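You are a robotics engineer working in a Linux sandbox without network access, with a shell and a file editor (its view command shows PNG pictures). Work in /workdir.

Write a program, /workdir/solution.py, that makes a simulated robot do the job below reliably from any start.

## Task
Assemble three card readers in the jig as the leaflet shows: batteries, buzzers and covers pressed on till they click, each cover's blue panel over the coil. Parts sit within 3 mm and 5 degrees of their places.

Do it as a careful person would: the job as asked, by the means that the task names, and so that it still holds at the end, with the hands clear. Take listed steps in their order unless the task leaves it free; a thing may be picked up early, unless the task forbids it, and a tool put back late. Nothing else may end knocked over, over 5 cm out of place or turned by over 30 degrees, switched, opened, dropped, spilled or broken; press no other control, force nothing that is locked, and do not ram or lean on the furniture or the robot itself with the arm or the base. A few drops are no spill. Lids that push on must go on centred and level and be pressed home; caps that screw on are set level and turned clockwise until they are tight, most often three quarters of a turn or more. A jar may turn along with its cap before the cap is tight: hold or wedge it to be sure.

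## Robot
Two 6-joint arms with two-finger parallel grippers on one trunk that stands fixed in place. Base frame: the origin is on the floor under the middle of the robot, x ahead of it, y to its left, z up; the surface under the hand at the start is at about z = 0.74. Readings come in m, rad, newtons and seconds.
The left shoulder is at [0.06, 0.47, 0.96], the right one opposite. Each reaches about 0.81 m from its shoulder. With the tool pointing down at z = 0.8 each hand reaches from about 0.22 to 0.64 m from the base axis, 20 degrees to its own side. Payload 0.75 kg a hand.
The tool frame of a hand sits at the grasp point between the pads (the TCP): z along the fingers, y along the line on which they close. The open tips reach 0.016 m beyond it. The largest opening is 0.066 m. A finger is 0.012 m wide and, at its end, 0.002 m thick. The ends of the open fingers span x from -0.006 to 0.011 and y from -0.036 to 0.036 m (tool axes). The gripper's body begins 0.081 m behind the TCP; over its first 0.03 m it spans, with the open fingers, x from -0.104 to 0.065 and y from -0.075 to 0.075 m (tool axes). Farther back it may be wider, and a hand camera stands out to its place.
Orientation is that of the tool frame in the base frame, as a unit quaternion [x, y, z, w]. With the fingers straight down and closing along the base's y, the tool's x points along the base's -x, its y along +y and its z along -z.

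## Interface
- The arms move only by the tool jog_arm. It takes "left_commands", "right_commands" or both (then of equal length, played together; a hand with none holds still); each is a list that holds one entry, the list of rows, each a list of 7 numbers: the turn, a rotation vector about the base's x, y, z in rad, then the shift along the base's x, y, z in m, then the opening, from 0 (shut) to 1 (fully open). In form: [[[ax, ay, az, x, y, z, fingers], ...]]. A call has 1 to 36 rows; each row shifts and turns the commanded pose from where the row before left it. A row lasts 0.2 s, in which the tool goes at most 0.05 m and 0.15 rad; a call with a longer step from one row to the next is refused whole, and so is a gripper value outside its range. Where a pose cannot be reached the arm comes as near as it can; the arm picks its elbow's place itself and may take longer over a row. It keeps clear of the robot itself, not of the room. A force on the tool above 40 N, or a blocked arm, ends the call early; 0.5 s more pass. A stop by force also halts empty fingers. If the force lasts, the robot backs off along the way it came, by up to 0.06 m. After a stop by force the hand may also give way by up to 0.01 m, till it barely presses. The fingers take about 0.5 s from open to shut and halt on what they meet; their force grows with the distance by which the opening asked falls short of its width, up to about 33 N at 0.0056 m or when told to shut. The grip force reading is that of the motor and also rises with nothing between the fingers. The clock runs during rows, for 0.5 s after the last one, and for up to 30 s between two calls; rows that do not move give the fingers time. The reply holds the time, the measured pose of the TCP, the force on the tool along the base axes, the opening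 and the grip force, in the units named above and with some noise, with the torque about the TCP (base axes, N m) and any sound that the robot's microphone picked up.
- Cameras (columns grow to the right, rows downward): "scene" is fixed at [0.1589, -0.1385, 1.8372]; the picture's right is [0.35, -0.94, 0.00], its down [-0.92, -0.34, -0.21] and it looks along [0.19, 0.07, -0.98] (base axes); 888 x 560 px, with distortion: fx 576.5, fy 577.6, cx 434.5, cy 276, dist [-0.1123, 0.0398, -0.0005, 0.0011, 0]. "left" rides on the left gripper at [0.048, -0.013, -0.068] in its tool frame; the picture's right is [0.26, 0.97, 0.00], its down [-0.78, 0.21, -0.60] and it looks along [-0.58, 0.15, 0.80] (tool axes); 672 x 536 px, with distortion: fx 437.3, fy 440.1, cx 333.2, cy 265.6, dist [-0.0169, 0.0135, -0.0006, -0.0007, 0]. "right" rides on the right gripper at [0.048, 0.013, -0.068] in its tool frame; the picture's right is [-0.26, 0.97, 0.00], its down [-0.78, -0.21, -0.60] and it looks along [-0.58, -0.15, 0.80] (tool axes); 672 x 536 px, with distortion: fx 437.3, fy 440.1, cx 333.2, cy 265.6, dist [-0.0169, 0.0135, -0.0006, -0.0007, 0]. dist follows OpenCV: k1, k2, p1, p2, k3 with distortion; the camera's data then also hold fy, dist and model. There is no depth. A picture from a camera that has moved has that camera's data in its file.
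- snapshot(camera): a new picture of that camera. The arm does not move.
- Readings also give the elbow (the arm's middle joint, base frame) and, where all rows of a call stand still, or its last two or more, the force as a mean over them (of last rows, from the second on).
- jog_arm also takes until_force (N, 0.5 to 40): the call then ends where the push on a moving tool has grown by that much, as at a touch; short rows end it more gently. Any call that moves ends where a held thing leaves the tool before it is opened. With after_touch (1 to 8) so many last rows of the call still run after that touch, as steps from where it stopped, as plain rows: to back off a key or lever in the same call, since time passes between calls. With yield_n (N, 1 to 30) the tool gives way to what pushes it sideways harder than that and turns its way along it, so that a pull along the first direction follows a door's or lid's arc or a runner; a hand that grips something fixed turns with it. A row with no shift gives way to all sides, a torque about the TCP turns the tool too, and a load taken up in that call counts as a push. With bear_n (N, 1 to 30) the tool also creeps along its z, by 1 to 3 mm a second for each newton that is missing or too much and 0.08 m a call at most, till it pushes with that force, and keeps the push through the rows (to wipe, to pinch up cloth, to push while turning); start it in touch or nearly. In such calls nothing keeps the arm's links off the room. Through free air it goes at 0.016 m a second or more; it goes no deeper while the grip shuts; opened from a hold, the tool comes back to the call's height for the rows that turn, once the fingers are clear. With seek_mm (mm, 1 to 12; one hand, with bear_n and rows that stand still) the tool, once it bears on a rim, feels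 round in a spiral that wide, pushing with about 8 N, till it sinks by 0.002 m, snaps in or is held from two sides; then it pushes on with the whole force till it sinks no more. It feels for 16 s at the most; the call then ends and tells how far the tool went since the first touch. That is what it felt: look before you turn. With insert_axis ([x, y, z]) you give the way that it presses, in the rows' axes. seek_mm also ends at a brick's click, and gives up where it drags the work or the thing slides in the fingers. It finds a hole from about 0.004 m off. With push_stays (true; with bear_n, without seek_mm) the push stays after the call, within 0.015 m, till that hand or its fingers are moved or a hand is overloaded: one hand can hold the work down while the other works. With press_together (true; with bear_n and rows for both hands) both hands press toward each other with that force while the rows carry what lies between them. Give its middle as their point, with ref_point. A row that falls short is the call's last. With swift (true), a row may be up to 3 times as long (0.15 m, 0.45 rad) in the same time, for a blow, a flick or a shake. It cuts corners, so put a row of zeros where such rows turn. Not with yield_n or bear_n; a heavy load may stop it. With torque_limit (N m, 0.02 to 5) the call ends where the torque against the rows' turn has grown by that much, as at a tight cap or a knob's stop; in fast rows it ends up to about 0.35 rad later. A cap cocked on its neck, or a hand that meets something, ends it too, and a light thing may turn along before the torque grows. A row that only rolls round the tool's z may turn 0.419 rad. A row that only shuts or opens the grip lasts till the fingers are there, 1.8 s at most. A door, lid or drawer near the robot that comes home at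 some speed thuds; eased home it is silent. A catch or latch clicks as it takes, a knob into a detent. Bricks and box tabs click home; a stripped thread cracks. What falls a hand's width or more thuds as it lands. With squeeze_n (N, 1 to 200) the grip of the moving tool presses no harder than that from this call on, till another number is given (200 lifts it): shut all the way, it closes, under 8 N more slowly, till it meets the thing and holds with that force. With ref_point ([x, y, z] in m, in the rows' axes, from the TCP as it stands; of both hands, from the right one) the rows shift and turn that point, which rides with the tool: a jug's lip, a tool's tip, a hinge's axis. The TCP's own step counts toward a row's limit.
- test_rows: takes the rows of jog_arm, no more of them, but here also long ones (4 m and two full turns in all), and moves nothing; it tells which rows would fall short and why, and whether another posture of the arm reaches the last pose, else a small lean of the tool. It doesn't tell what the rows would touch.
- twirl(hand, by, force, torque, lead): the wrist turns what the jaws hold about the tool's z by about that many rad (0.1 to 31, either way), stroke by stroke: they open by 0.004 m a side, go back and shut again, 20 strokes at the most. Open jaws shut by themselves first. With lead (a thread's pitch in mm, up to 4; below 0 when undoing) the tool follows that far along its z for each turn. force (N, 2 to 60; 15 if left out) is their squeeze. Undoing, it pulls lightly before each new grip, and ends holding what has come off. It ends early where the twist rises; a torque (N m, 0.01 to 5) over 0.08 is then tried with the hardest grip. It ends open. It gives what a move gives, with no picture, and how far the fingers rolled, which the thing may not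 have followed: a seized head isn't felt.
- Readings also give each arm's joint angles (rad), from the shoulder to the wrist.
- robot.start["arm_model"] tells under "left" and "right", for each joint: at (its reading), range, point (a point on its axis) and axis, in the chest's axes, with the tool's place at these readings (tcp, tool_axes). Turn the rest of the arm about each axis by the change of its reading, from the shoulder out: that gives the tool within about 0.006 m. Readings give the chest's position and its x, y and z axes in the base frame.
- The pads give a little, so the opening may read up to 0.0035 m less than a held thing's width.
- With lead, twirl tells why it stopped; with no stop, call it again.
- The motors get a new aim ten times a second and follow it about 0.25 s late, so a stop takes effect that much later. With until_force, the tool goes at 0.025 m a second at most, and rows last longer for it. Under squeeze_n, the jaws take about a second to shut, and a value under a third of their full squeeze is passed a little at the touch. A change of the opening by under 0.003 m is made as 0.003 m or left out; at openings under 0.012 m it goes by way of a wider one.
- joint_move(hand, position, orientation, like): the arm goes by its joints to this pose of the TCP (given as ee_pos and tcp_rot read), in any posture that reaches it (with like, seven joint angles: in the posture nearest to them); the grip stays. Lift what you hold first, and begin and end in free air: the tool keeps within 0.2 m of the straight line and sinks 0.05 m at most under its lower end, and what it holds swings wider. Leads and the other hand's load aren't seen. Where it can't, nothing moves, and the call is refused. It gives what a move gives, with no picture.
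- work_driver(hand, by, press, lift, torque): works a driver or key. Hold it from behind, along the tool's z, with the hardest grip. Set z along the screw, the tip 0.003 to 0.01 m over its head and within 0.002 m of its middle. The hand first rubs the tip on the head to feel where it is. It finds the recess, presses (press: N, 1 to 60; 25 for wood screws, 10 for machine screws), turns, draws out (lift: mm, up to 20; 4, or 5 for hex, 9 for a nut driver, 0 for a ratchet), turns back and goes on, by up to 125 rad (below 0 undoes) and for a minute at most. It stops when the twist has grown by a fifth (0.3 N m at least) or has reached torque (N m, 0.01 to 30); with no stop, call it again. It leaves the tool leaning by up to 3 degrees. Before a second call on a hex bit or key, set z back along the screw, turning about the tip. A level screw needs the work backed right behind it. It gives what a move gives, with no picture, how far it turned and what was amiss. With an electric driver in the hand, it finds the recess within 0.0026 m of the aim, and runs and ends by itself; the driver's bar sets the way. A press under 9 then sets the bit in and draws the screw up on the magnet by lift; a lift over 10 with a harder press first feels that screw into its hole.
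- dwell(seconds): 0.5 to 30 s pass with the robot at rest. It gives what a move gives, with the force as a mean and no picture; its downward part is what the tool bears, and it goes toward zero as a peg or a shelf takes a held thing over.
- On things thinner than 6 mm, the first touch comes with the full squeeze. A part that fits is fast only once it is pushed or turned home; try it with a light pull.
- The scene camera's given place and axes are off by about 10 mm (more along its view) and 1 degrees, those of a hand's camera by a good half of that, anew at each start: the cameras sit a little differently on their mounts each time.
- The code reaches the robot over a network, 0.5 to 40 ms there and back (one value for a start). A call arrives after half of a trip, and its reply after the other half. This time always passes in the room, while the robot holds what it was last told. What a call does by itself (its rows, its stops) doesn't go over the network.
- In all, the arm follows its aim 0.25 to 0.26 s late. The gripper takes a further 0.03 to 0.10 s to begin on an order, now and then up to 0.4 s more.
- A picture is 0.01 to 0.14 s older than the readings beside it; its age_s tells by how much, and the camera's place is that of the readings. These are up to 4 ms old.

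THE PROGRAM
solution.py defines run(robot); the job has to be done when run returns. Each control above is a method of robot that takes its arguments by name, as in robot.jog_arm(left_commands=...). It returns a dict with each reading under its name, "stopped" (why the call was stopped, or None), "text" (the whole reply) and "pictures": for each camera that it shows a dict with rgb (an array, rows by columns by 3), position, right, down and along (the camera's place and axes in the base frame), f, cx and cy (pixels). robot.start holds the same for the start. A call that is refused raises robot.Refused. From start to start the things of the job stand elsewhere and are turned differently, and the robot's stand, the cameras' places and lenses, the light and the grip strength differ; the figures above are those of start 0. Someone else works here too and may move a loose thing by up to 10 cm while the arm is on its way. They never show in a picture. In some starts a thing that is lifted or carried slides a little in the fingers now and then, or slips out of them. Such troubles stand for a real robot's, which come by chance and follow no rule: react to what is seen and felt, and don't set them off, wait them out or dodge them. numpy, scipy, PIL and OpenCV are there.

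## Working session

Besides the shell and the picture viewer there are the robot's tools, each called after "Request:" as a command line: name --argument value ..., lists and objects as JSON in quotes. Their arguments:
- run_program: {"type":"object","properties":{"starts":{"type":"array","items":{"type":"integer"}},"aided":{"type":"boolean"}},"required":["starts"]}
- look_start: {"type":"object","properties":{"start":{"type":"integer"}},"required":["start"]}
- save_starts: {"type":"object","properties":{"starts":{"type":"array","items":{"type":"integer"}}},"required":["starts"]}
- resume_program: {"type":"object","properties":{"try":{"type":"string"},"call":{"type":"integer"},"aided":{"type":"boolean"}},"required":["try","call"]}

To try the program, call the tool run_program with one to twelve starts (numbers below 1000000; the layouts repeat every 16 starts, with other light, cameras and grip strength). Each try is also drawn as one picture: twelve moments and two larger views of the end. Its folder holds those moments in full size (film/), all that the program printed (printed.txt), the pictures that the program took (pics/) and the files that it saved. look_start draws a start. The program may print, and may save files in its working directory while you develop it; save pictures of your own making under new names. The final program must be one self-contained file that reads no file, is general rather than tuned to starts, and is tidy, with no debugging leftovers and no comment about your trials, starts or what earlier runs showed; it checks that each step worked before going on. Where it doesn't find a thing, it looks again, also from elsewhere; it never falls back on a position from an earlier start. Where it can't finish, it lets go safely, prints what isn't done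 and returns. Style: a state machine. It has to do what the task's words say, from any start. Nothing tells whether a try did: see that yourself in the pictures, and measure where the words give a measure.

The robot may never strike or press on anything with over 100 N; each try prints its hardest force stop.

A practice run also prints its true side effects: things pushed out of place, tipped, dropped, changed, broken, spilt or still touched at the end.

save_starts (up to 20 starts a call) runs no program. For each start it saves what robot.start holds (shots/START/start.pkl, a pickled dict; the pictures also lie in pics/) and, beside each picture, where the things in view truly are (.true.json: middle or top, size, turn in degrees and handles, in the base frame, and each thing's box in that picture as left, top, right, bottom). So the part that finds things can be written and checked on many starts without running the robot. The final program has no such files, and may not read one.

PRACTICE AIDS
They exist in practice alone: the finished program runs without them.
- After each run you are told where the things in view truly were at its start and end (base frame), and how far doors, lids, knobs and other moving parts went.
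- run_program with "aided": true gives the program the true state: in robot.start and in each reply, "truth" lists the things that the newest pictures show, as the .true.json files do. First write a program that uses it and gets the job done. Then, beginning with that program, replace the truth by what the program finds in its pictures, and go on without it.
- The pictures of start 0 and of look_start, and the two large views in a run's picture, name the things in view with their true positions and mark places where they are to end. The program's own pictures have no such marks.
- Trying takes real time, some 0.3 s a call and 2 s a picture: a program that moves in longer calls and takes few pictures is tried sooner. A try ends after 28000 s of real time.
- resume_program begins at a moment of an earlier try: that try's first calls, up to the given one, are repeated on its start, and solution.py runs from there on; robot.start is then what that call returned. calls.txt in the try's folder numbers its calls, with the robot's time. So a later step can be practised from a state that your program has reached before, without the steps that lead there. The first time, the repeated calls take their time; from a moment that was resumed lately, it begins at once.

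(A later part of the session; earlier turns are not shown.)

Request:
run_program --starts '[100,101,102,103,104,105,106,107,108,109,110,111]' --aided true

```text
start 100: the program ran to its end; ended at 541 s after 365 calls; force stops 0; side effects: none; picture: runs/021_start100/film.png
truly, at the start (base frame, m): reader chassis middle [0.692, 0.456, 0.749], turned 142.0 degrees; reader board middle [0.413, 0.278, 0.756], turned -93.0 degrees; reader chassis middle [0.638, 0.239, 0.749], turned -126.0 degrees; reader board middle [0.413, 0.2, 0.756], turned -88.0 degrees; reader chassis middle [0.474, 0.398, 0.749], turned -9.0 degrees; reader board middle [0.413, 0.123, 0.756], turned -89.0 degrees; battery pack middle [0.487, -0.341, 0.747], turned -8.0 degrees; buzzer middle [0.514, -0.473, 0.747], turned 136.0 degrees; reader cover middle [0.428, -0.529, 0.75], turned 134.0 degrees; battery pack middle [0.436, 0.042, 0.747], turned -156.0 degrees; buzzer middle [0.453, -0.431, 0.747], turned 52.0 degrees; reader cover middle [0.604, -0.421, 0.75], turned 5.0 degrees; battery pack middle [0.333, 0.162, 0.747], turned 160.0 degrees; buzzer middle [0.332, -0.037, 0.747], turned 162.0 degrees; reader cover middle [0.481, -0.258, 0.75], turned 94.0 degrees; leaflet middle [0.722, -0.071, 0.887], turned -88.0 degrees
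truly, at the end (base frame, m): reader chassis middle [0.558, -0.13, 0.766], turned -90.0 degrees; reader board middle [0.413, 0.278, 0.756], turned -93.0 degrees; reader chassis middle [0.558, -0.04, 0.766], turned -90.0 degrees; reader board middle [0.416, 0.194, 0.756], turned -89.0 degrees; reader chassis middle [0.558, 0.049, 0.766], turned -90.0 degrees; reader board middle [0.58, 0.049, 0.774], turned -90.0 degrees; battery pack middle [0.487, -0.341, 0.747], turned -8.0 degrees; buzzer middle [0.514, -0.473, 0.747], turned 136.0 degrees; reader cover middle [0.428, -0.529, 0.75], turned 134.0 degrees; battery pack middle [0.43, 0.043, 0.747], turned -170.0 degrees; buzzer middle [0.453, -0.431, 0.747], turned 52.0 degrees; reader cover middle [0.604, -0.421, 0.75], turned 5.0 degrees; battery pack middle [0.333, 0.162, 0.747], turned 160.0 degrees; buzzer middle [0.332, -0.037, 0.747], turned 162.0 degrees; reader cover middle [0.481, -0.258, 0.75], turned 94.0 degrees; untested board middle [0.356, -0.846, 0.777], turned -90.0 degrees
put_aside: no room for the board on the bench
put_aside: no room for the board on the bench
put_aside: no room for the board on the bench
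put_aside: no room for the board on the bench
put_aside: no room for the board on the bench
put_aside: no room for the board on the bench
Not done: the board of reader 2, the board of reader 3, the battery of reader 1, the battery of reader 2, the 
END t=541 calls=365 cpu=98

start 101: the program ran to its end; ended at 1184 s after 985 calls; force stops 0; side effects: none; picture: runs/021_start101/film.png
truly, at the start (base frame, m): reader chassis middle [0.29, 0.105, 0.749], turned -2.0 degrees; reader board middle [0.362, 0.231, 0.756], turned -98.0 degrees; reader chassis middle [0.396, 0.386, 0.749], turned 109.0 degrees; reader board middle [0.363, 0.15, 0.756], turned -88.0 degrees; reader chassis middle [0.535, 0.257, 0.749], turned -128.0 degrees; reader board middle [0.363, 0.072, 0.756], turned -86.0 degrees; battery pack middle [0.296, -0.105, 0.747], turned 92.0 degrees; buzzer middle [0.585, -0.302, 0.747], turned -30.0 degrees; reader cover middle [0.507, -0.288, 0.75], turned -29.0 degrees; battery pack middle [0.331, -0.182, 0.747], turned -68.0 degrees; buzzer middle [0.487, -0.519, 0.747], turned -47.0 degrees; reader cover middle [0.424, -0.4, 0.75], turned -92.0 degrees; battery pack middle [0.467, 0.101, 0.747], turned -139.0 degrees; buzzer middle [0.402, -0.115, 0.747], turned -145.0 degrees; reader cover middle [0.612, -0.465, 0.75], turned -80.0 degrees; leaflet middle [0.687, -0.097, 0.887], turned -90.0 degrees
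truly, at the end (base frame, m): reader chassis middle [0.508, -0.091, 0.766], turned -90.0 degrees; reader chassis middle [0.508, 0.0, 0.766], turned -90.0 degrees; reader board middle [0.53, 0.0, 0.774], turned -90.0 degrees; reader chassis middle [0.507, -0.181, 0.766], turned -90.0 degrees; reader cover middle [0.508, -0.091, 0.777], turned -90.0 degrees; reader cover middle [0.507, -0.181, 0.777], turned -90.0 degrees; battery pack middle [0.478, 0.012, 0.774], turned -91.0 degrees; reader cover middle [0.508, 0.0, 0.777], turned -90.0 degrees
bring: SABOTAGE chassis row 6/14
bring: SABOTAGE chassis row 8/9
bring: SABOTAGE board row 11/12
bring: SABOTAGE board row 7/11
bring: SABOTAGE battery row 14/33
bring: SABOTAGE battery row 4/6
All three card readers are assembled.
END t=1184 calls=985 cpu=159

start 102: the program ran to its end; ended at 1071 s after 776 calls; force stops 0; side effects: none; picture: runs/021_start102/film.png
truly, at the start (base frame, m): reader chassis middle [0.47, 0.144, 0.749], turned 55.0 degrees; reader board middle [0.313, 0.228, 0.756], turned -93.0 degrees; reader chassis middle [0.299, 0.351, 0.749], turned 164.0 degrees; reader board middle [0.313, 0.15, 0.756], turned -88.0 degrees; reader chassis middle [0.421, 0.303, 0.749], turned -7.0 degrees; reader board middle [0.313, 0.072, 0.756], turned -86.0 degrees; battery pack middle [0.321, -0.085, 0.747], turned -140.0 degrees; buzzer middle [0.392, -0.394, 0.747], turned -101.0 degrees; reader cover middle [0.339, -0.336, 0.75], turned -92.0 degrees; battery pack middle [0.341, -0.469, 0.747], turned -46.0 degrees; buzzer middle [0.59, -0.37, 0.747], turned -172.0 degrees; reader cover middle [0.46, -0.385, 0.75], turned -8.0 degrees; battery pack middle [0.31, -0.224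, 0.747], turned -135.0 degrees; buzzer middle [0.26, -0.118, 0.747], turned -178.0 degrees; reader cover middle [0.442, -0.571, 0.75], turned 33.0 degrees; leaflet middle [0.611, -0.088, 0.887], turned -90.0 degrees
truly, at the end (base frame, m): reader chassis middle [0.458, -0.09, 0.766], turned -90.0 degrees; reader board middle [0.481, -0.18, 0.774], turned -90.0 degrees; reader chassis middle [0.459, -0.18, 0.766], turned -90.0 degrees; reader board middle [0.48, 0.001, 0.774], turned -90.0 degrees; reader chassis middle [0.458, 0.0, 0.766], turned -90.0 degrees; reader board middle [0.48, -0.091, 0.774], turned -90.0 degrees; battery pack middle [0.427, -0.078, 0.774], turned -90.0 degrees; buzzer middle [0.499, -0.269, 0.747], turned -85.0 degrees; reader cover middle [0.339, -0.336, 0.75], turned -92.0 degrees; battery pack middle [0.428, 0.013, 0.774], turned -89.0 degrees; buzzer middle [0.59, -0.37, 0.747], turned -172.0 degrees; reader cover middle [0.46, -0.385, 0.75], turned -8.0 degrees; battery pack middle [0.429, -0.168, 0.774], turned -90.0 degrees; buzzer middle [0.26, -0.118, 0.747], turned -178.0 degrees; reader cover middle [0.442, -0.571, 0.75], turned 33.0 degrees
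choose: no way to bring a chassis to its place
bring: SABOTAGE chassis row 29/30
bring: SABOTAGE chassis row 5/8
bring: SABOTAGE board row 6/12
bring: SABOTAGE buzzer row 5/10
Not done: the buzzer of reader 1, the buzzer of reader 2, the buzzer of reader 3, the cover of reader 1, the c
END t=1071 calls=776 cpu=200

start 103: the program ran to its end; ended at 1503 s after 1148 calls; force stops 0; side effects: none; picture: runs/021_start103/film.png
truly, at the start (base frame, m): reader chassis middle [0.512, 0.063, 0.749], turned 76.0 degrees; reader board middle [0.36, 0.18, 0.756], turned -90.0 degrees; reader chassis middle [0.493, 0.196, 0.749], turned -167.0 degrees; reader board middle [0.363, 0.1, 0.756], turned -88.0 degrees; reader chassis middle [0.612, 0.252, 0.749], turned 39.0 degrees; reader board middle [0.363, 0.022, 0.756], turned -86.0 degrees; battery pack middle [0.337, -0.133, 0.747], turned 150.0 degrees; buzzer middle [0.385, -0.131, 0.747], turned 159.0 degrees; reader cover middle [0.433, -0.347, 0.75], turned -121.0 degrees; battery pack middle [0.329, -0.065, 0.747], turned -107.0 degrees; buzzer middle [0.489, -0.446, 0.747], turned -66.0 degrees; reader cover middle [0.374, -0.564, 0.75], turned -89.0 degrees; battery pack middle [0.636, -0.398, 0.747], turned 71.0 degrees; buzzer middle [0.325, -0.288, 0.747], turned -74.0 degrees; reader cover middle [0.499, -0.561, 0.75], turned 180.0 degrees; leaflet middle [0.672, -0.104, 0.887], turned -87.0 degrees
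truly, at the end (base frame, m): reader chassis middle [0.508, -0.049, 0.766], turned -90.0 degrees; reader board middle [0.529, -0.229, 0.774], turned -90.0 degrees; reader chassis middle [0.509, -0.139, 0.766], turned -90.0 degrees; reader board middle [0.531, -0.049, 0.774], turned -90.0 degrees; reader chassis middle [0.507, -0.229, 0.766], turned -90.0 degrees; reader cover middle [0.433, -0.347, 0.75], turned -121.0 degrees; battery pack middle [0.477, -0.217, 0.774], turned -90.0 degrees; buzzer middle [0.513, -0.233, 0.782], turned -89.0 degrees; reader cover middle [0.374, -0.564, 0.75], turned -89.0 degrees; battery pack middle [0.478, -0.037, 0.774], turned 90.0 degrees; buzzer middle [0.475, -0.242, 0.773], turned -17.0 degrees; reader cover middle [0.499, -0.561, 0.75], turned 180.0 degrees
choose: no way to bring a buzzer to its place
bring: SABOTAGE buzzer row 4/7
inspect: the buzzer of reader 2 does not sit in its place
inspect: the buzzer of reader 1 does not sit in its place
inspect: the buzzer of reader 1 does not sit in its place
inspect: the buzzer of reader 1 does not sit in its place
Not done: the buzzer of reader 1, the buzzer of reader 2, the cover of reader 1, the cover of reader 2, the co
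END t=1503 calls=1148 cpu=277

start 104: the program ran to its end; ended at 522 s after 324 calls; force stops 0; side effects: none; picture: runs/021_start104/film.png
truly, at the start (base frame, m): reader chassis middle [0.432, 0.275, 0.749], turned 78.0 degrees; reader board middle [0.313, 0.383, 0.756], turned -92.0 degrees; reader chassis middle [0.472, 0.372, 0.749], turned -85.0 degrees; reader board middle [0.313, 0.3, 0.756], turned -88.0 degrees; reader chassis middle [0.6, 0.511, 0.749], turned -149.0 degrees; reader board middle [0.311, 0.219, 0.756], turned -90.0 degrees; battery pack middle [0.245, 0.147, 0.747], turned 95.0 degrees; buzzer middle [0.523, -0.384, 0.747], turned 10.0 degrees; reader cover middle [0.559, -0.248, 0.75], turned -60.0 degrees; battery pack middle [0.401, -0.153, 0.747], turned 6.0 degrees; buzzer middle [0.316, -0.101, 0.747], turned -136.0 degrees; reader cover middle [0.328, -0.195, 0.75], turned 168.0 degrees; battery pack middle [0.249, -0.013, 0.747], turned 146.0 degrees; buzzer middle [0.593, -0.373, 0.747], turned -29.0 degrees; reader cover middle [0.319, -0.334, 0.75], turned 85.0 degrees; leaflet middle [0.613, 0.06, 0.887], turned -89.0 degrees
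truly, at the end (base frame, m): reader chassis middle [0.458, 0.06, 0.766], turned -90.0 degrees; reader board middle [0.313, 0.383, 0.756], turned -92.0 degrees; reader chassis middle [0.458, 0.15, 0.766], turned -90.0 degrees; reader board middle [0.476, 0.073, 0.779], turned -88.0 degrees; reader chassis middle [0.458, -0.03, 0.766], turned -90.0 degrees; reader board middle [0.48, 0.15, 0.774], turned -90.0 degrees; battery pack middle [0.245, 0.147, 0.747], turned 95.0 degrees; buzzer middle [0.523, -0.384, 0.747], turned 10.0 degrees; reader cover middle [0.559, -0.248, 0.75], turned -60.0 degrees; battery pack middle [0.401, -0.153, 0.747], turned 6.0 degrees; buzzer middle [0.316, -0.101, 0.747], turned -136.0 degrees; reader cover middle [0.328, -0.195, 0.75], turned 168.0 degrees; battery pack middle [0.249, -0.013, 0.747], turned 146.0 degrees; buzzer middle [0.593, -0.373, 0.747], turned -29.0 degrees; reader cover middle [0.319, -0.334, 0.75], turned 85.0 degrees; untested board middle [0.256, -0.746, 0.777], turned -90.0 degrees
choose: no way to bring a board to its place
choose: no way to bring a board to its place
choose: no way to bring a board to its place
choose: no way to bring a board to its place
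choose: no way to bring a board to its place
choose: no way to bring a board to its place
Not done: the board of reader 2, the board of reader 3, the battery of reader 1, the battery of reader 2, the 
END t=522 calls=324 cpu=136

start 105: the program ran to its end; ended at 540 s after 395 calls; force stops 0; side effects: none; picture: runs/021_start105/film.png
truly, at the start (base frame, m): reader chassis middle [0.486, 0.198, 0.749], turned 152.0 degrees; reader board middle [0.363, 0.278, 0.756], turned -93.0 degrees; reader chassis middle [0.275, 0.236, 0.749], turned -179.0 degrees; reader board middle [0.361, 0.2, 0.756], turned -93.0 degrees; reader chassis middle [0.651, 0.432, 0.749], turned -159.0 degrees; reader board middle [0.363, 0.122, 0.756], turned -86.0 degrees; battery pack middle [0.352, -0.03, 0.747], turned -58.0 degrees; buzzer middle [0.299, -0.144, 0.747], turned 69.0 degrees; reader cover middle [0.391, -0.186, 0.75], turned -122.0 degrees; battery pack middle [0.359, -0.348, 0.747], turned -16.0 degrees; buzzer middle [0.29, -0.345, 0.747], turned 83.0 degrees; reader cover middle [0.54, -0.346, 0.75], turned -117.0 degrees; battery pack middle [0.302, 0.025, 0.747], turned -9.0 degrees; buzzer middle [0.487, -0.216, 0.747], turned 50.0 degrees; reader cover middle [0.501, -0.516, 0.75], turned 132.0 degrees; leaflet middle [0.675, -0.003, 0.887], turned -89.0 degrees
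truly, at the end (base frame, m): reader chassis middle [0.508, 0.05, 0.766], turned -90.0 degrees; reader board middle [0.53, -0.129, 0.774], turned -90.0 degrees; reader chassis middle [0.508, -0.13, 0.766], turned -90.0 degrees; reader board middle [0.368, 0.194, 0.756], turned -93.0 degrees; reader chassis middle [0.508, -0.04, 0.766], turned -91.0 degrees; reader board middle [0.53, 0.05, 0.774], turned -90.0 degrees; battery pack middle [0.352, -0.03, 0.747], turned -58.0 degrees; buzzer middle [0.299, -0.144, 0.747], turned 69.0 degrees; reader cover middle [0.391, -0.186, 0.75], turned -122.0 degrees; battery pack middle [0.359, -0.348, 0.747], turned -16.0 degrees; buzzer middle [0.29, -0.345, 0.747], turned 83.0 degrees; reader cover middle [0.54, -0.346, 0.75], turned -117.0 degrees; battery pack middle [0.302, 0.025, 0.747], turned -9.0 degrees; buzzer middle [0.487, -0.216, 0.747], turned 50.0 degrees; reader cover middle [0.501, -0.516, 0.75], turned 132.0 degrees
put_aside: no room for the board on the bench
put_aside: no room for the board on the bench
put_aside: no room for the board on the bench
put_aside: no room for the board on the bench
put_aside: no room for the board on the bench
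put_aside: no room for the board on the bench
Not done: the board of reader 2, the battery of reader 1, the battery of reader 2, the battery of reader 3, th
END t=540 calls=395 cpu=98

start 106: the program ran to its end; ended at 358 s after 167 calls; force stops 0; side effects: none; picture: runs/021_start106/film.png
truly, at the start (base frame, m): reader chassis middle [0.433, 0.235, 0.749], turned 80.0 degrees; reader board middle [0.313, 0.326, 0.756], turned -93.0 degrees; reader chassis middle [0.571, 0.305, 0.749], turned -94.0 degrees; reader board middle [0.313, 0.25, 0.756], turned -88.0 degrees; reader chassis middle [0.515, 0.422, 0.749], turned -44.0 degrees; reader board middle [0.313, 0.172, 0.756], turned -86.0 degrees; battery pack middle [0.358, -0.19, 0.747], turned 128.0 degrees; buzzer middle [0.497, -0.17, 0.747], turned -103.0 degrees; reader cover middle [0.362, -0.342, 0.75], turned 134.0 degrees; battery pack middle [0.318, -0.006, 0.747], turned 43.0 degrees; buzzer middle [0.231, -0.056, 0.747], turned -126.0 degrees; reader cover middle [0.534, -0.273, 0.75], turned 47.0 degrees; battery pack middle [0.304, 0.082, 0.747], turned 18.0 degrees; buzzer middle [0.257, -0.303, 0.747], turned -28.0 degrees; reader cover middle [0.439, -0.455, 0.75], turned -100.0 degrees; leaflet middle [0.627, 0.028, 0.887], turned -93.0 degrees
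truly, at the end (base frame, m): reader chassis middle [0.458, 0.1, 0.766], turned -90.0 degrees; reader board middle [0.313, 0.326, 0.756], turned -93.0 degrees; reader chassis middle [0.571, 0.305, 0.749], turned -94.0 degrees; reader board middle [0.313, 0.25, 0.756], turned -88.0 degrees; reader chassis middle [0.441, 0.042, 0.77], turned -85.0 degrees; reader board middle [0.313, 0.172, 0.756], turned -86.0 degrees; battery pack middle [0.358, -0.19, 0.747], turned 128.0 degrees; buzzer middle [0.497, -0.17, 0.747], turned -103.0 degrees; reader cover middle [0.362, -0.342, 0.75], turned 134.0 degrees; battery pack middle [0.318, -0.006, 0.747], turned 43.0 degrees; buzzer middle [0.231, -0.056, 0.747], turned -126.0 degrees; reader cover middle [0.534, -0.273, 0.75], turned 47.0 degrees; battery pack middle [0.304, 0.082, 0.747], turned 18.0 degrees; buzzer middle [0.257, -0.303, 0.747], turned -28.0 degrees; reader cover middle [0.439, -0.455, 0.75], turned -100.0 degrees; untested board middle [0.256, -0.796, 0.777], turned -90.0 degrees
choose: no way to bring a chassis to its place
choose: no way to bring a chassis to its place
choose: no way to bring a chassis to its place
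choose: no way to bring a chassis to its place
choose: no way to bring a chassis to its place
choose: no way to bring a chassis to its place
Not done: the chassis of reader 2, the chassis of reader 3, the board of reader 1, the board of reader 2, the 
END t=358 calls=167 cpu=149

start 107: the program ran to its end; ended at 2675 s after 2165 calls; force stops 0; side effects: none; picture: runs/021_start107/film.png
truly, at the start (base frame, m): reader chassis middle [0.466, 0.288, 0.749], turned 17.0 degrees; reader board middle [0.413, 0.18, 0.756], turned -97.0 degrees; reader chassis middle [0.637, 0.138, 0.749], turned -105.0 degrees; reader board middle [0.413, 0.1, 0.756], turned -88.0 degrees; reader chassis middle [0.332, 0.205, 0.749], turned 6.0 degrees; reader board middle [0.413, 0.022, 0.756], turned -86.0 degrees; battery pack middle [0.526, 0.097, 0.747], turned 91.0 degrees; buzzer middle [0.452, -0.149, 0.747], turned -117.0 degrees; reader cover middle [0.383, -0.365, 0.75], turned 155.0 degrees; battery pack middle [0.346, -0.101, 0.747], turned 94.0 degrees; buzzer middle [0.537, -0.339, 0.747], turned 36.0 degrees; reader cover middle [0.396, -0.546, 0.75], turned -176.0 degrees; battery pack middle [0.482, 0.045, 0.747], turned 34.0 degrees; buzzer middle [0.534, -0.566, 0.747], turned -38.0 degrees; reader cover middle [0.501, -0.427, 0.75], turned 16.0 degrees; leaflet middle [0.732, -0.14, 0.887], turned -90.0 degrees
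truly, at the end (base frame, m): reader chassis middle [0.559, -0.229, 0.766], turned -90.0 degrees; reader board middle [0.581, -0.139, 0.774], turned -90.0 degrees; reader chassis middle [0.558, -0.05, 0.766], turned -90.0 degrees; reader board middle [0.579, -0.05, 0.774], turned -89.0 degrees; reader chassis middle [0.558, -0.139, 0.766], turned -90.0 degrees; reader board middle [0.581, -0.229, 0.774], turned -90.0 degrees; battery pack middle [0.528, -0.038, 0.773], turned 90.0 degrees; buzzer middle [0.461, -0.088, 0.747], turned -109.0 degrees; reader cover middle [0.383, -0.365, 0.75], turned 155.0 degrees; battery pack middle [0.529, -0.217, 0.774], turned 90.0 degrees; buzzer middle [0.537, -0.339, 0.747], turned 36.0 degrees; reader cover middle [0.396, -0.546, 0.75], turned -176.0 degrees; battery pack middle [0.529, -0.127, 0.775], turned 89.0 degrees; buzzer middle [0.534, -0.566, 0.747], turned -38.0 degrees; reader cover middle [0.501, -0.427, 0.75], turned 16.0 degrees
bring: SABOTAGE battery row 37/43
inspect: the battery of reader 1 does not sit in its place
inspect: the battery of reader 1 does not sit in its place
inspect: the battery of reader 1 does not sit in its place
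inspect: the battery of reader 1 does not sit in its place
inspect: the battery of reader 1 does not sit in its place
Not done: the battery of reader 1, the buzzer of reader 1, the buzzer of reader 2, the buzzer of reader 3, the
END t=2674 calls=2165 cpu=305

start 108: the program ran to its end; ended at 531 s after 332 calls; force stops 0; side effects: none; picture: runs/021_start108/film.png
truly, at the start (base frame, m): reader chassis middle [0.465, 0.137, 0.749], turned 43.0 degrees; reader board middle [0.313, 0.228, 0.756], turned -93.0 degrees; reader chassis middle [0.54, 0.307, 0.749], turned 64.0 degrees; reader board middle [0.313, 0.15, 0.756], turned -88.0 degrees; reader chassis middle [0.376, 0.33, 0.749], turned -56.0 degrees; reader board middle [0.313, 0.072, 0.756], turned -86.0 degrees; battery pack middle [0.349, -0.029, 0.747], turned 157.0 degrees; buzzer middle [0.41, -0.304, 0.747], turned -168.0 degrees; reader cover middle [0.439, -0.565, 0.75], turned -96.0 degrees; battery pack middle [0.248, -0.005, 0.747], turned -172.0 degrees; buzzer middle [0.34, -0.079, 0.747], turned -11.0 degrees; reader cover middle [0.328, -0.446, 0.75], turned -70.0 degrees; battery pack middle [0.332, -0.154, 0.747], turned 169.0 degrees; buzzer middle [0.493, -0.305, 0.747], turned -164.0 degrees; reader cover middle [0.605, -0.489, 0.75], turned 98.0 degrees; leaflet middle [0.632, -0.09, 0.887], turned -90.0 degrees
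truly, at the end (base frame, m): reader chassis middle [0.459, 0.0, 0.766], turned -90.0 degrees; reader board middle [0.313, 0.228, 0.756], turned -93.0 degrees; reader chassis middle [0.458, -0.179, 0.766], turned -90.0 degrees; reader board middle [0.313, 0.15, 0.756], turned -88.0 degrees; reader chassis middle [0.459, -0.09, 0.766], turned -90.0 degrees; reader board middle [0.463, -0.048, 0.768], turned -105.0 degrees; battery pack middle [0.349, -0.029, 0.747], turned 157.0 degrees; buzzer middle [0.41, -0.304, 0.747], turned -168.0 degrees; reader cover middle [0.439, -0.565, 0.75], turned -96.0 degrees; battery pack middle [0.248, -0.005, 0.747], turned -172.0 degrees; buzzer middle [0.34, -0.079, 0.747], turned -11.0 degrees; reader cover middle [0.328, -0.446, 0.75], turned -70.0 degrees; battery pack middle [0.332, -0.154, 0.747], turned 169.0 degrees; buzzer middle [0.493, -0.305, 0.747], turned -164.0 degrees; reader cover middle [0.605, -0.489, 0.75], turned 98.0 degrees
choose: no way to bring a board to its place
choose: no way to bring a board to its place
choose: no way to bring a board to its place
choose: no way to bring a board to its place
choose: no way to bring a board to its place
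choose: no way to bring a board to its place
Not done: the board of reader 1, the board of reader 2, the board of reader 3, the battery of reader 1, the ba
END t=531 calls=332 cpu=148

start 109: the program ran to its end; ended at 454 s after 331 calls; force stops 0; side effects: none; picture: runs/021_start109/film.png
truly, at the start (base frame, m): reader chassis middle [0.531, 0.189, 0.749], turned -125.0 degrees; reader board middle [0.363, 0.278, 0.756], turned -93.0 degrees; reader chassis middle [0.447, 0.386, 0.749], turned 69.0 degrees; reader board middle [0.363, 0.2, 0.756], turned -88.0 degrees; reader chassis middle [0.62, 0.383, 0.749], turned 126.0 degrees; reader board middle [0.363, 0.122, 0.756], turned -86.0 degrees; battery pack middle [0.402, -0.046, 0.747], turned 23.0 degrees; buzzer middle [0.493, -0.236, 0.747], turned 78.0 degrees; reader cover middle [0.66, -0.372, 0.75], turned 4.0 degrees; battery pack middle [0.451, -0.351, 0.747], turned -137.0 degrees; buzzer middle [0.533, -0.392, 0.747], turned -105.0 degrees; reader cover middle [0.312, -0.326, 0.75], turned -174.0 degrees; battery pack middle [0.29, 0.041, 0.747], turned -107.0 degrees; buzzer middle [0.38, 0.014, 0.747], turned -170.0 degrees; reader cover middle [0.331, -0.46, 0.75], turned 99.0 degrees; leaflet middle [0.688, 0.041, 0.887], turned -90.0 degrees
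truly, at the end (base frame, m): reader chassis middle [0.508, -0.13, 0.766], turned -90.0 degrees; reader board middle [0.363, 0.278, 0.756], turned -93.0 degrees; reader chassis middle [0.508, 0.05, 0.766], turned -90.0 degrees; reader board middle [0.367, 0.198, 0.756], turned -89.0 degrees; reader chassis middle [0.508, -0.04, 0.766], turned -90.0 degrees; reader board middle [0.53, 0.049, 0.774], turned -90.0 degrees; battery pack middle [0.402, -0.046, 0.747], turned 23.0 degrees; buzzer middle [0.493, -0.236, 0.747], turned 78.0 degrees; reader cover middle [0.66, -0.372, 0.75], turned 4.0 degrees; battery pack middle [0.451, -0.351, 0.747], turned -137.0 degrees; buzzer middle [0.533, -0.392, 0.747], turned -105.0 degrees; reader cover middle [0.312, -0.326, 0.75], turned -174.0 degrees; battery pack middle [0.29, 0.041, 0.747], turned -107.0 degrees; buzzer middle [0.38, 0.014, 0.747], turned -170.0 degrees; reader cover middle [0.331, -0.46, 0.75], turned 99.0 degrees; untested board middle [0.306, -0.846, 0.777], turned -90.0 degrees
put_aside: no room for the board on the bench
put_aside: no room for the board on the bench
put_aside: no room for the board on the bench
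put_aside: no room for the board on the bench
put_aside: no room for the board on the bench
put_aside: no room for the board on the bench
Not done: the board of reader 2, the board of reader 3, the battery of reader 1, the battery of reader 2, the 
END t=454 calls=331 cpu=84

start 110: the program ran to its end; ended at 1076 s after 720 calls; force stops 0; side effects: none; picture: runs/021_start110/film.png
truly, at the start (base frame, m): reader chassis middle [0.537, 0.119, 0.749], turned -80.0 degrees; reader board middle [0.413, 0.228, 0.756], turned -93.0 degrees; reader chassis middle [0.555, 0.223, 0.749], turned -115.0 degrees; reader board middle [0.413, 0.15, 0.756], turned -88.0 degrees; reader chassis middle [0.536, 0.383, 0.749], turned 37.0 degrees; reader board middle [0.415, 0.071, 0.756], turned -89.0 degrees; battery pack middle [0.448, -0.211, 0.747], turned -89.0 degrees; buzzer middle [0.338, -0.044, 0.747], turned -162.0 degrees; reader cover middle [0.581, -0.294, 0.75], turned -77.0 degrees; battery pack middle [0.362, -0.113, 0.747], turned 86.0 degrees; buzzer middle [0.343, -0.303, 0.747], turned 6.0 degrees; reader cover middle [0.713, -0.346, 0.75], turned -163.0 degrees; battery pack middle [0.458, -0.052, 0.747], turned 47.0 degrees; buzzer middle [0.409, -0.251, 0.747], turned -144.0 degrees; reader cover middle [0.5, -0.52, 0.75], turned 18.0 degrees
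truly, at the end (base frame, m): reader chassis middle [0.559, 0.001, 0.766], turned -90.0 degrees; reader board middle [0.581, 0.001, 0.774], turned -90.0 degrees; reader chassis middle [0.557, -0.18, 0.766], turned -90.0 degrees; reader board middle [0.579, -0.09, 0.774], turned -90.0 degrees; reader chassis middle [0.558, -0.09, 0.766], turned -90.0 degrees; reader board middle [0.579, -0.179, 0.774], turned -90.0 degrees; battery pack middle [0.527, -0.168, 0.774], turned -90.0 degrees; buzzer middle [0.338, -0.044, 0.747], turned -162.0 degrees; reader cover middle [0.581, -0.294, 0.75], turned -77.0 degrees; battery pack middle [0.528, -0.078, 0.775], turned -132.0 degrees; buzzer middle [0.343, -0.303, 0.747], turned 6.0 degrees; reader cover middle [0.713, -0.346, 0.75], turned -163.0 degrees; battery pack middle [0.558, -0.053, 0.759], turned -90.0 degrees; buzzer middle [0.409, -0.251, 0.747], turned -144.0 degrees; reader cover middle [0.5, -0.52, 0.75], turned 18.0 degrees
choose: no way to bring a battery to its place
choose: no way to bring a battery to its place
choose: no way to bring a battery to its place
choose: no way to bring a battery to its place
choose: no way to bring a battery to its place
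choose: no way to bring a battery to its place
Not done: the battery of reader 1, the battery of reader 2, the buzzer of reader 1, the buzzer of reader 2, th
END t=1076 calls=720 cpu=217

start 111: the program ran to its end; ended at 436 s after 312 calls; force stops 0; side effects: none; picture: runs/021_start111/film.png
truly, at the start (base frame, m): reader chassis middle [0.514, 0.18, 0.749], turned 104.0 degrees; reader board middle [0.36, 0.277, 0.756], turned -93.0 degrees; reader chassis middle [0.519, 0.274, 0.749], turned -96.0 degrees; reader board middle [0.363, 0.2, 0.756], turned -88.0 degrees; reader chassis middle [0.543, 0.414, 0.749], turned 21.0 degrees; reader board middle [0.363, 0.122, 0.756], turned -86.0 degrees; battery pack middle [0.375, -0.17, 0.747], turned 162.0 degrees; buzzer middle [0.348, 0.004, 0.747], turned 120.0 degrees; reader cover middle [0.342, -0.254, 0.75], turned -119.0 degrees; battery pack middle [0.287, 0.153, 0.747], turned -76.0 degrees; buzzer middle [0.348, -0.108, 0.747], turned -73.0 degrees; reader cover middle [0.626, -0.353, 0.75], turned -48.0 degrees; battery pack middle [0.293, 0.009, 0.747], turned -143.0 degrees; buzzer middle [0.405, -0.075, 0.747], turned -105.0 degrees; reader cover middle [0.431, -0.393, 0.75], turned 43.0 degrees; leaflet middle [0.673, -0.041, 0.887], turned -88.0 degrees
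truly, at the end (base frame, m): reader chassis middle [0.508, -0.13, 0.766], turned -90.0 degrees; reader board middle [0.36, 0.277, 0.756], turned -93.0 degrees; reader chassis middle [0.507, -0.039, 0.766], turned -90.0 degrees; reader board middle [0.363, 0.2, 0.756], turned -88.0 degrees; reader chassis middle [0.509, 0.049, 0.766], turned -90.0 degrees; reader board middle [0.523, 0.042, 0.78], turned -85.0 degrees; battery pack middle [0.375, -0.17, 0.747], turned 162.0 degrees; buzzer middle [0.327, 0.005, 0.747], turned 117.0 degrees; reader cover middle [0.342, -0.254, 0.75], turned -119.0 degrees; battery pack middle [0.287, 0.153, 0.747], turned -76.0 degrees; buzzer middle [0.348, -0.108, 0.747], turned -73.0 degrees; reader cover middle [0.626, -0.353, 0.75], turned -48.0 degrees; battery pack middle [0.293, 0.009, 0.747], turned -143.0 degrees; buzzer middle [0.405, -0.075, 0.747], turned -104.0 degrees; reader cover middle [0.431, -0.393, 0.75], turned 43.0 degrees
put_aside: no room for the board on the bench
put_aside: no room for the board on the bench
put_aside: no room for the board on the bench
put_aside: no room for the board on the bench
put_aside: no room for the board on the bench
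put_aside: no room for the board on the bench
Not done: the board of reader 1, the board of reader 2, the board of reader 3, the battery of reader 1, the ba
END t=436 calls=312 cpu=85
```

```bash
cd /workdir; for s in 100 101 102 103 104 105 106 107 108 109 110 111; do echo "== $s"; ./pl 021_start$s | grep -E "^[a-z_]+:|FALLEN|VISIT|Trace|Error" | cut -c1-90 | uniq -c | head -14; done
```

```text
== 100
      1 bring: SABOTAGE chassis row 8/14
      1  new chas(465,55) chas q0.74 s3 z10 t19 FALLEN
      1 [#87 132s] VISIT 
      1 bring: SABOTAGE chassis row 33/41
      1  new chas(470,-28) chas q0.70 s4 z16 t16 FALLEN
      1 [#232 368s] VISIT 
     17 put_aside: no room for the board on the bench
== 101
      1 bring: SABOTAGE chassis row 6/14
      1 bring: SABOTAGE chassis row 8/9
      1 bring: SABOTAGE board row 11/12
      1  new boar(518,6) boar q0.80 s1 z34 t9 FALLEN
      1 [#265 346s] VISIT 
      1 bring: SABOTAGE board row 7/11
      1  new boar(332,107) boar q0.91 s3 z10 t15 FALLEN
      1 [#325 429s] VISIT 
      1 bring: SABOTAGE battery row 14/33
      1 bring: SABOTAGE battery row 4/6
== 102
      1 choose: no way to bring a chassis to its place
      1 bring: SABOTAGE chassis row 29/30
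      1  new chas(456,-86) chas q0.60 s0 z20 t3 FALLEN
      1 bring: SABOTAGE chassis row 5/8
      1 [#284 433s] VISIT 
      1  new chas(376,-130) chas q0.70 s3 z16 t18 FALLEN
      1 [#327 484s] VISIT 
      1 bring: SABOTAGE board row 6/12
      1  new boar(424,75) boar q0.93 s2 z8 t13 FALLEN
      1 [#482 716s] VISIT 
      1 bring: SABOTAGE buzzer row 5/10
== 103
      1 bring: SABOTAGE chassis row 7/13
      1  new chas(403,-41) chas q0.69 s1 z7 t8 FALLEN
      1 [#77 129s] VISIT 
      1 bring: SABOTAGE chassis row 6/9
      1  new chas(486,-157) chas q0.64 s1 z22 t4 FALLEN
      1 [#109 180s] VISIT 
      1 bring: SABOTAGE board row 9/19
      1  new boar(410,-88) boar q0.84 s2 z5 t11 FALLEN
      1 [#442 609s] VISIT 
      1 bring: SABOTAGE buzzer row 6/8
      1  new buzz(514,-236) buzz q0.81 s0 z35 t4 FALLEN
      1 [#614 809s] VISIT 
      1  new buzz(514,-236) buzz q0.66 s1 z37 t11 FALLEN
      1 [#618 818s] VISIT 
== 104
      1 bring: SABOTAGE chassis row 4/10
      1  new chas(471,314) chas q0.71 s5 z9 t21 FALLEN
      1 [#46 75s] VISIT 
      1 bring: SABOTAGE chassis row 50/51
      1  new chas(381,-17) chas q0.74 s2 z18 t17 FALLEN
      1 [#156 224s] VISIT 
      1 bring: SABOTAGE board row 12/13
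      1  new boar(475,75) boar q0.88 s2 z34 t13 FALLEN
      1 [#271 372s] VISIT 
     22 choose: no way to bring a board to its place
== 105
      1 bring: SABOTAGE chassis row 28/34
      1  new chas(502,118) chas q0.69 s1 z8 t9 FALLEN
      1 [#44 87s] VISIT 
      1 bring: SABOTAGE chassis row 25/26
      1 bring: SABOTAGE board row 7/9
      1  new boar(483,57) boar q0.91 s1 z38 t3 FALLEN
      1 [#243 348s] VISIT 
     17 put_aside: no room for the board on the bench
== 106
      1 bring: SABOTAGE chassis row 23/24
      1  new chas(471,106) chas q0.70 s0 z20 t5 FALLEN
      1 [#44 86s] VISIT 
      1 bring: SABOTAGE chassis row 16/19
      1  new chas(440,41) chas q0.69 s2 z19 t8 FALLEN
      1 [#112 173s] VISIT 
     23 choose: no way to bring a chassis to its place
== 107
      1 bring: SABOTAGE chassis row 35/45
      1  new chas(522,-94) chas q0.69 s1 z22 t6 FALLEN
      1 [#143 204s] VISIT 
      1 bring: SABOTAGE chassis row 19/23
      1 bring: SABOTAGE board row 11/20
      1  new boar(385,31) boar q0.92 s7 z13 t25 FALLEN
      1 [#413 597s] VISIT 
      1 bring: SABOTAGE board row 4/10
      1  new boar(474,7) boar q0.88 s5 z8 t22 FALLEN
      1 [#443 632s] VISIT 
      1 bring: SABOTAGE battery row 7/9
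      8 inspect: the battery of reader 1 does not sit in its place
      1 bring: SABOTAGE battery row 37/43
      1  new batt(522,-26) batt q1.00 s2 z30 t15 FALLEN
== 108
      1 bring: SABOTAGE chassis row 11/12
      1  new chas(474,57) chas q0.75 s4 z13 t22 FALLEN
      1 [#46 74s] VISIT 
      1 bring: SABOTAGE chassis row 3/6
      1  new chas(474,18) chas q0.79 s1 z21 t9 FALLEN
      1 [#77 117s] VISIT 
      1 bring: SABOTAGE board row 5/6
      1  new boar(473,-48) boar q0.90 s11 z20 t34 FALLEN
      1 [#280 373s] VISIT 
     22 choose: no way to bring a board to its place
== 109
      1 bring: SABOTAGE chassis row 4/12
      1  new chas(490,100) chas q0.75 s8 z22 t22 FALLEN
      1 [#80 126s] VISIT 
      1 bring: SABOTAGE chassis row 23/24
      1 bring: SABOTAGE board row 5/9
      1  new boar(469,61) boar q0.90 s1 z33 t2 FALLEN
      1 [#248 350s] VISIT 
     17 put_aside: no room for the board on the bench
== 110
      1 grip: the chassis has turned in the fingers
      1 bring: SABOTAGE chassis row 7/9
      1  new chas(365,145) chas q0.71 s3 z7 t17 FALLEN
      1 [#197 297s] VISIT 
      1 bring: SABOTAGE chassis row 43/44
      1  new chas(555,-89) chas q0.70 s0 z20 t4 FALLEN
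      1 [#238 378s] VISIT 
      1 bring: SABOTAGE battery row 5/6
      1  new batt(429,-133) batt q0.64 s10 z-2 t15 FALLEN
      1 [#505 723s] VISIT 
      1  new batt(428,-129) batt q0.69 s12 z8 t3 FALLEN
      1 [#509 735s] VISIT 
      1 bring: SABOTAGE battery row 8/11
      1  new batt(561,-59) batt q0.88 s8 z18 t11 FALLEN
== 111
      1 bring: SABOTAGE chassis row 13/20
      1  new chas(527,188) chas q0.78 s1 z17 t4 FALLEN
      1 [#43 90s] VISIT 
      1 bring: SABOTAGE chassis row 11/17
      1 bring: SABOTAGE board row 8/9
      1  new boar(512,52) boar q0.85 s1 z31 t7 FALLEN
      1 [#263 367s] VISIT 
     17 put_aside: no room for the board on the bench
```

```bash
cd /workdir && for s in 100 105 109 111; do echo "== $s"; ./pl 021_start$s | grep -m1 -B22 -A1 "no room for" | cut -c1-150 | grep -v -E "^ (lower|line)"; done;  ./pl 021_start111 | tail -12 | cut -c1-120
```

```text
== 100
 open 46.0 -> 47.4
[#323 489s] INSPECT 
 look #324 l: chas q0.60 s1, boar q0.96 s0, jig q0.69 s0, chas q0.72 s1
 offset [0.6 0.4 0.4 -0.3 -1.2 0.1]
[#324 489s] APPROACH left boar(405,203) pitch 0 -> spot [330.0 60.0] cost 6.3
 look #326 l: boar q0.91 s0, boar q0.83 s0
 open 54.0 -> 52.5
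[#326 501s] GRIP 
 open 0.0 -> 41.1
 held #341 q0.70 n810 s35 [0.2 0.7 2.5 0.1 -6.5 0.1]
 look #341 l: boar q0.70 s35, boar q0.83 s0
[#341 513s] BRING 
[#341 513s] PUT_ASIDE 
put_aside: no room for the board on the bench
[#341 513s] RECOVER 
== 105
 look #338 r: jig q0.83 s1, chas q0.66 s0, chas q0.77 s1
 look #343 r: jig q0.85 s0, chas q0.64 s1
[#352 485s] INSPECT 
 look #353 r: chas q0.73 s0, boar q0.96 s1, jig q0.82 s0, chas q0.74 s0
 offset [-0.3 0.7 0.9 -0.2 -0.7 -0.1]
[#353 485s] APPROACH left boar(361,202) pitch 0 -> spot [290.0 130.0] cost 6.6
 look #356 l: boar q0.89 s1
[#356 499s] GRIP 
 open 0.0 -> 40.8
 held #371 q0.64 n595 s22 [0.2 1.1 1.4 0.1 -5.1 0.6]
 look #371 l: boar q0.64 s22
[#371 512s] BRING 
[#371 512s] PUT_ASIDE 
put_aside: no room for the board on the bench
[#371 512s] RECOVER 
== 109
[#287 398s] INSPECT 
 look #288 l: chas q0.75 s0, boar q0.89 s0, jig q0.75 s1
 offset [0.4 0.1 0.5 -0.7 -0.5 -0.2]
[#288 398s] APPROACH left boar(367,200) pitch 0 -> spot [290.0 110.0] cost 6.7
 look #290 l: boar q0.80 s1, boar q0.71 s1
[#290 409s] GRIP 
 open 0.0 -> 40.7
 held #307 q0.70 n641 s7 [-0.1 0.2 1.2 0.1 2.8 0.2]
 look #307 l: boar q0.70 s7, boar q0.64 s1
[#307 424s] BRING 
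[#307 424s] PUT_ASIDE 
put_aside: no room for the board on the bench
[#307 424s] RECOVER 
== 111
[#265 373s] APPROACH left boar(511,53) pitch -20 -> nest 0 cost 0.5
 look #267 l: jig q0.83 s1, chas q0.64 s1, chas q0.77 s0, boar q0.98 s2
[#267 378s] GRIP 
 open 0.0 -> 40.9
 held #287 q0.85 n385 s55 [0.1 -0.7 3.4 -0.8 -7.8 0.4]
 look #287 l: boar q0.85 s55, jig q0.85 s1, chas q0.77 s0
[#287 401s] BRING 
[#287 401s] PUT_ASIDE 
put_aside: no room for the board on the bench
[#287 401s] RECOVER 
[#289 405s] PUT_ASIDE 
put_aside: no room for the board on the bench
[#289 405s] RECOVER 
[#289 405s] PUT_ASIDE 
put_aside: no room for the board on the bench
[#289 405s] ABANDON 
 lower 19 h36.3 [-6.3 5.4 -36.6 0.7 0.6 0.7]
 line [0.2 -0.7 -3.0 0.3 0.3 0.0]
[#311 430s] FINISH 
[#312 436s] REPORT 
Not done: the board of reader 1, the board of reader 2, the board of reader 3, the battery of reader 1, the battery of r
END t=436 calls=312 cpu=85
```

```bash
cd /workdir && export OMP_NUM_THREADS=1 OPENBLAS_NUM_THREADS=1; for s in 104 106 108 110; do echo "== $s"; ./pl 021_start$s | grep -m1 -B8 "no way" | cut -c1-150 | grep -v -E "^ (lower|line)"; done; echo == 102;  ./pl 021_start102 | grep -A28 "SABOTAGE buzzer" | cut -c1-140;  ./pl 021_start102 | tail -8 | cut -c1-140; cat dev/z9.py
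```

```text
== 104
 forget boar(474,62)
 look #271 l: leaf q1.00 s1, jig q0.88 s5, chas q0.55 s1, chas q0.71 s1, chas q0.72 s0, boar q0.84 s1
 new boar(475,75) boar q0.88 s2 z34 t13 FALLEN
[#271 372s] VISIT 
 look #273 l: leaf q0.98 s4, jig q0.93 s5, chas q0.81 s1, chas q0.76 s0, boar q0.76 s1
 offset [-13.3 -3.2 5.1 -2.0 12.1 2.6]
 offset [-103.2 -3.4 5.4 -2.0 12.3 2.3]
 look #275 l: leaf q1.00 s1, jig q0.85 s4, chas q0.71 s4, chas q0.67 s1, chas q0.71 s1, boar q0.92 s0, boar q0.84 s0, batt q1.00 s0, batt q1.00 s1
choose: no way to bring a board to its place
== 106
 look #112 l: leaf q1.00 s6, jig q0.66 s1, chas q0.65 s1, cove q0.96 s0, cove q0.85 s0, cove q0.98 s0, batt q0.95 s1, batt q1.00 s0, buzz q0.95 s0
 new chas(440,41) chas q0.69 s2 z19 t8 FALLEN
[#112 173s] VISIT 
 look #115 r: jig q0.81 s1, chas q0.77 s0, chas q0.66 s2
 offset [-31.0 -17.8 3.5 -5.3 -7.0 4.3]
 offset [-121.0 -17.8 3.5 -5.3 -7.0 4.3]
 unseen #117 buzz(230,-56)
 look #117 r: leaf q1.00 s1, jig q0.84 s0, chas q0.58 s0, cove q1.00 s0, batt q0.85 s0, batt q1.00 s0, batt q1.00 s0, buzz q0.97 s0, buzz q0.93 s0
choose: no way to bring a chassis to its place
== 108
 look #280 r: leaf q1.00 s12, jig q0.75 s2, chas q0.71 s1, chas q0.75 s1, chas q0.70 s0, batt q1.00 s0, batt q1.00 s0, buzz q0.93 s0
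 new boar(473,-48) boar q0.90 s11 z20 t34 FALLEN
[#280 373s] VISIT 
 look #283 l: leaf q0.79 s3, jig q0.92 s0, chas q0.75 s0, chas q0.74 s0, boar q0.69 s6
 offset [50.5 -17.8 -4.7 -4.9 -34.1 -13.9]
 offset [-39.5 -18.3 -4.8 -4.9 -33.9 -14.1]
 offset [-128.7 -18.0 -5.0 -5.2 -33.9 -14.2]
 look #285 l: boar q0.95 s1, boar q0.88 s0
choose: no way to bring a board to its place
== 110
 look #570 r: leaf q0.82 s3, jig q0.89 s3, chas q0.64 s1, chas q0.69 s1, boar q0.78 s2, boar q0.75 s0
 new batt(561,-59) batt q0.88 s8 z18 t11 FALLEN
[#570 806s] VISIT 
 look #572 r: leaf q1.00 s0, jig q0.70 s2, chas q0.55 s2, chas q0.70 s0, boar q0.97 s0, boar q0.83 s0, batt q0.70 s6
 offset [-70.8 -29.0 -10.2 -5.4 10.1 -2.2]
 offset [20.0 -30.0 -9.9 -5.4 9.9 -2.2]
 unseen #574 buzz(414,-251)
 look #574 r: leaf q1.00 s2, jig q0.77 s0, chas q0.68 s0, chas q0.68 s1, chas q0.60 s0, boar q0.87 s0, boar q0.90 s0, boar q0.85 s0, batt q0.97 s1, co
choose: no way to bring a battery to its place
== 102
bring: SABOTAGE buzzer row 5/10
[#771 1063s] RECOVER 
 forget buzz(445,-178)
 unseen #775 batt(428,-166)
 look #775 r: leaf q0.97 s0, jig q0.90 s1, chas q0.69 s2, chas q0.63 s0, boar q0.86 s3, boar q0.73 s1
 new buzz(498,-267) buzz q0.94 s1 z-0 t0 
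[#775 1066s] FINISH 
[#776 1071s] REPORT 
Not done: the buzzer of reader 1, the buzzer of reader 2, the buzzer of reader 3, the cover of reader 1, the cover of reader 2, the cover of
END t=1071 calls=776 cpu=200
 forget buzz(445,-178)
 unseen #775 batt(428,-166)
 look #775 r: leaf q0.97 s0, jig q0.90 s1, chas q0.69 s2, chas q0.63 s0, boar q0.86 s3, boar q0.73 s1
 new buzz(498,-267) buzz q0.94 s1 z-0 t0 
[#775 1066s] FINISH 
[#776 1071s] REPORT 
Not done: the buzzer of reader 1, the buzzer of reader 2, the buzzer of reader 3, the cover of reader 1, the cover of reader 2, the cover of
END t=1071 calls=776 cpu=200
exec(open('/workdir/dev/rp.py').read())
ims=[]
for a in sys.argv[2:]:
    r,n=a.split(':'); im=Run(r).pic(int(n))[1]['rgb'][:,:,::-1].copy(); cv2.putText(im,a,(5,25),0,0.7,(0,0,255),2); ims.append(im)
grid(ims,int(sys.argv[1]),'z9.png',w=500)
```

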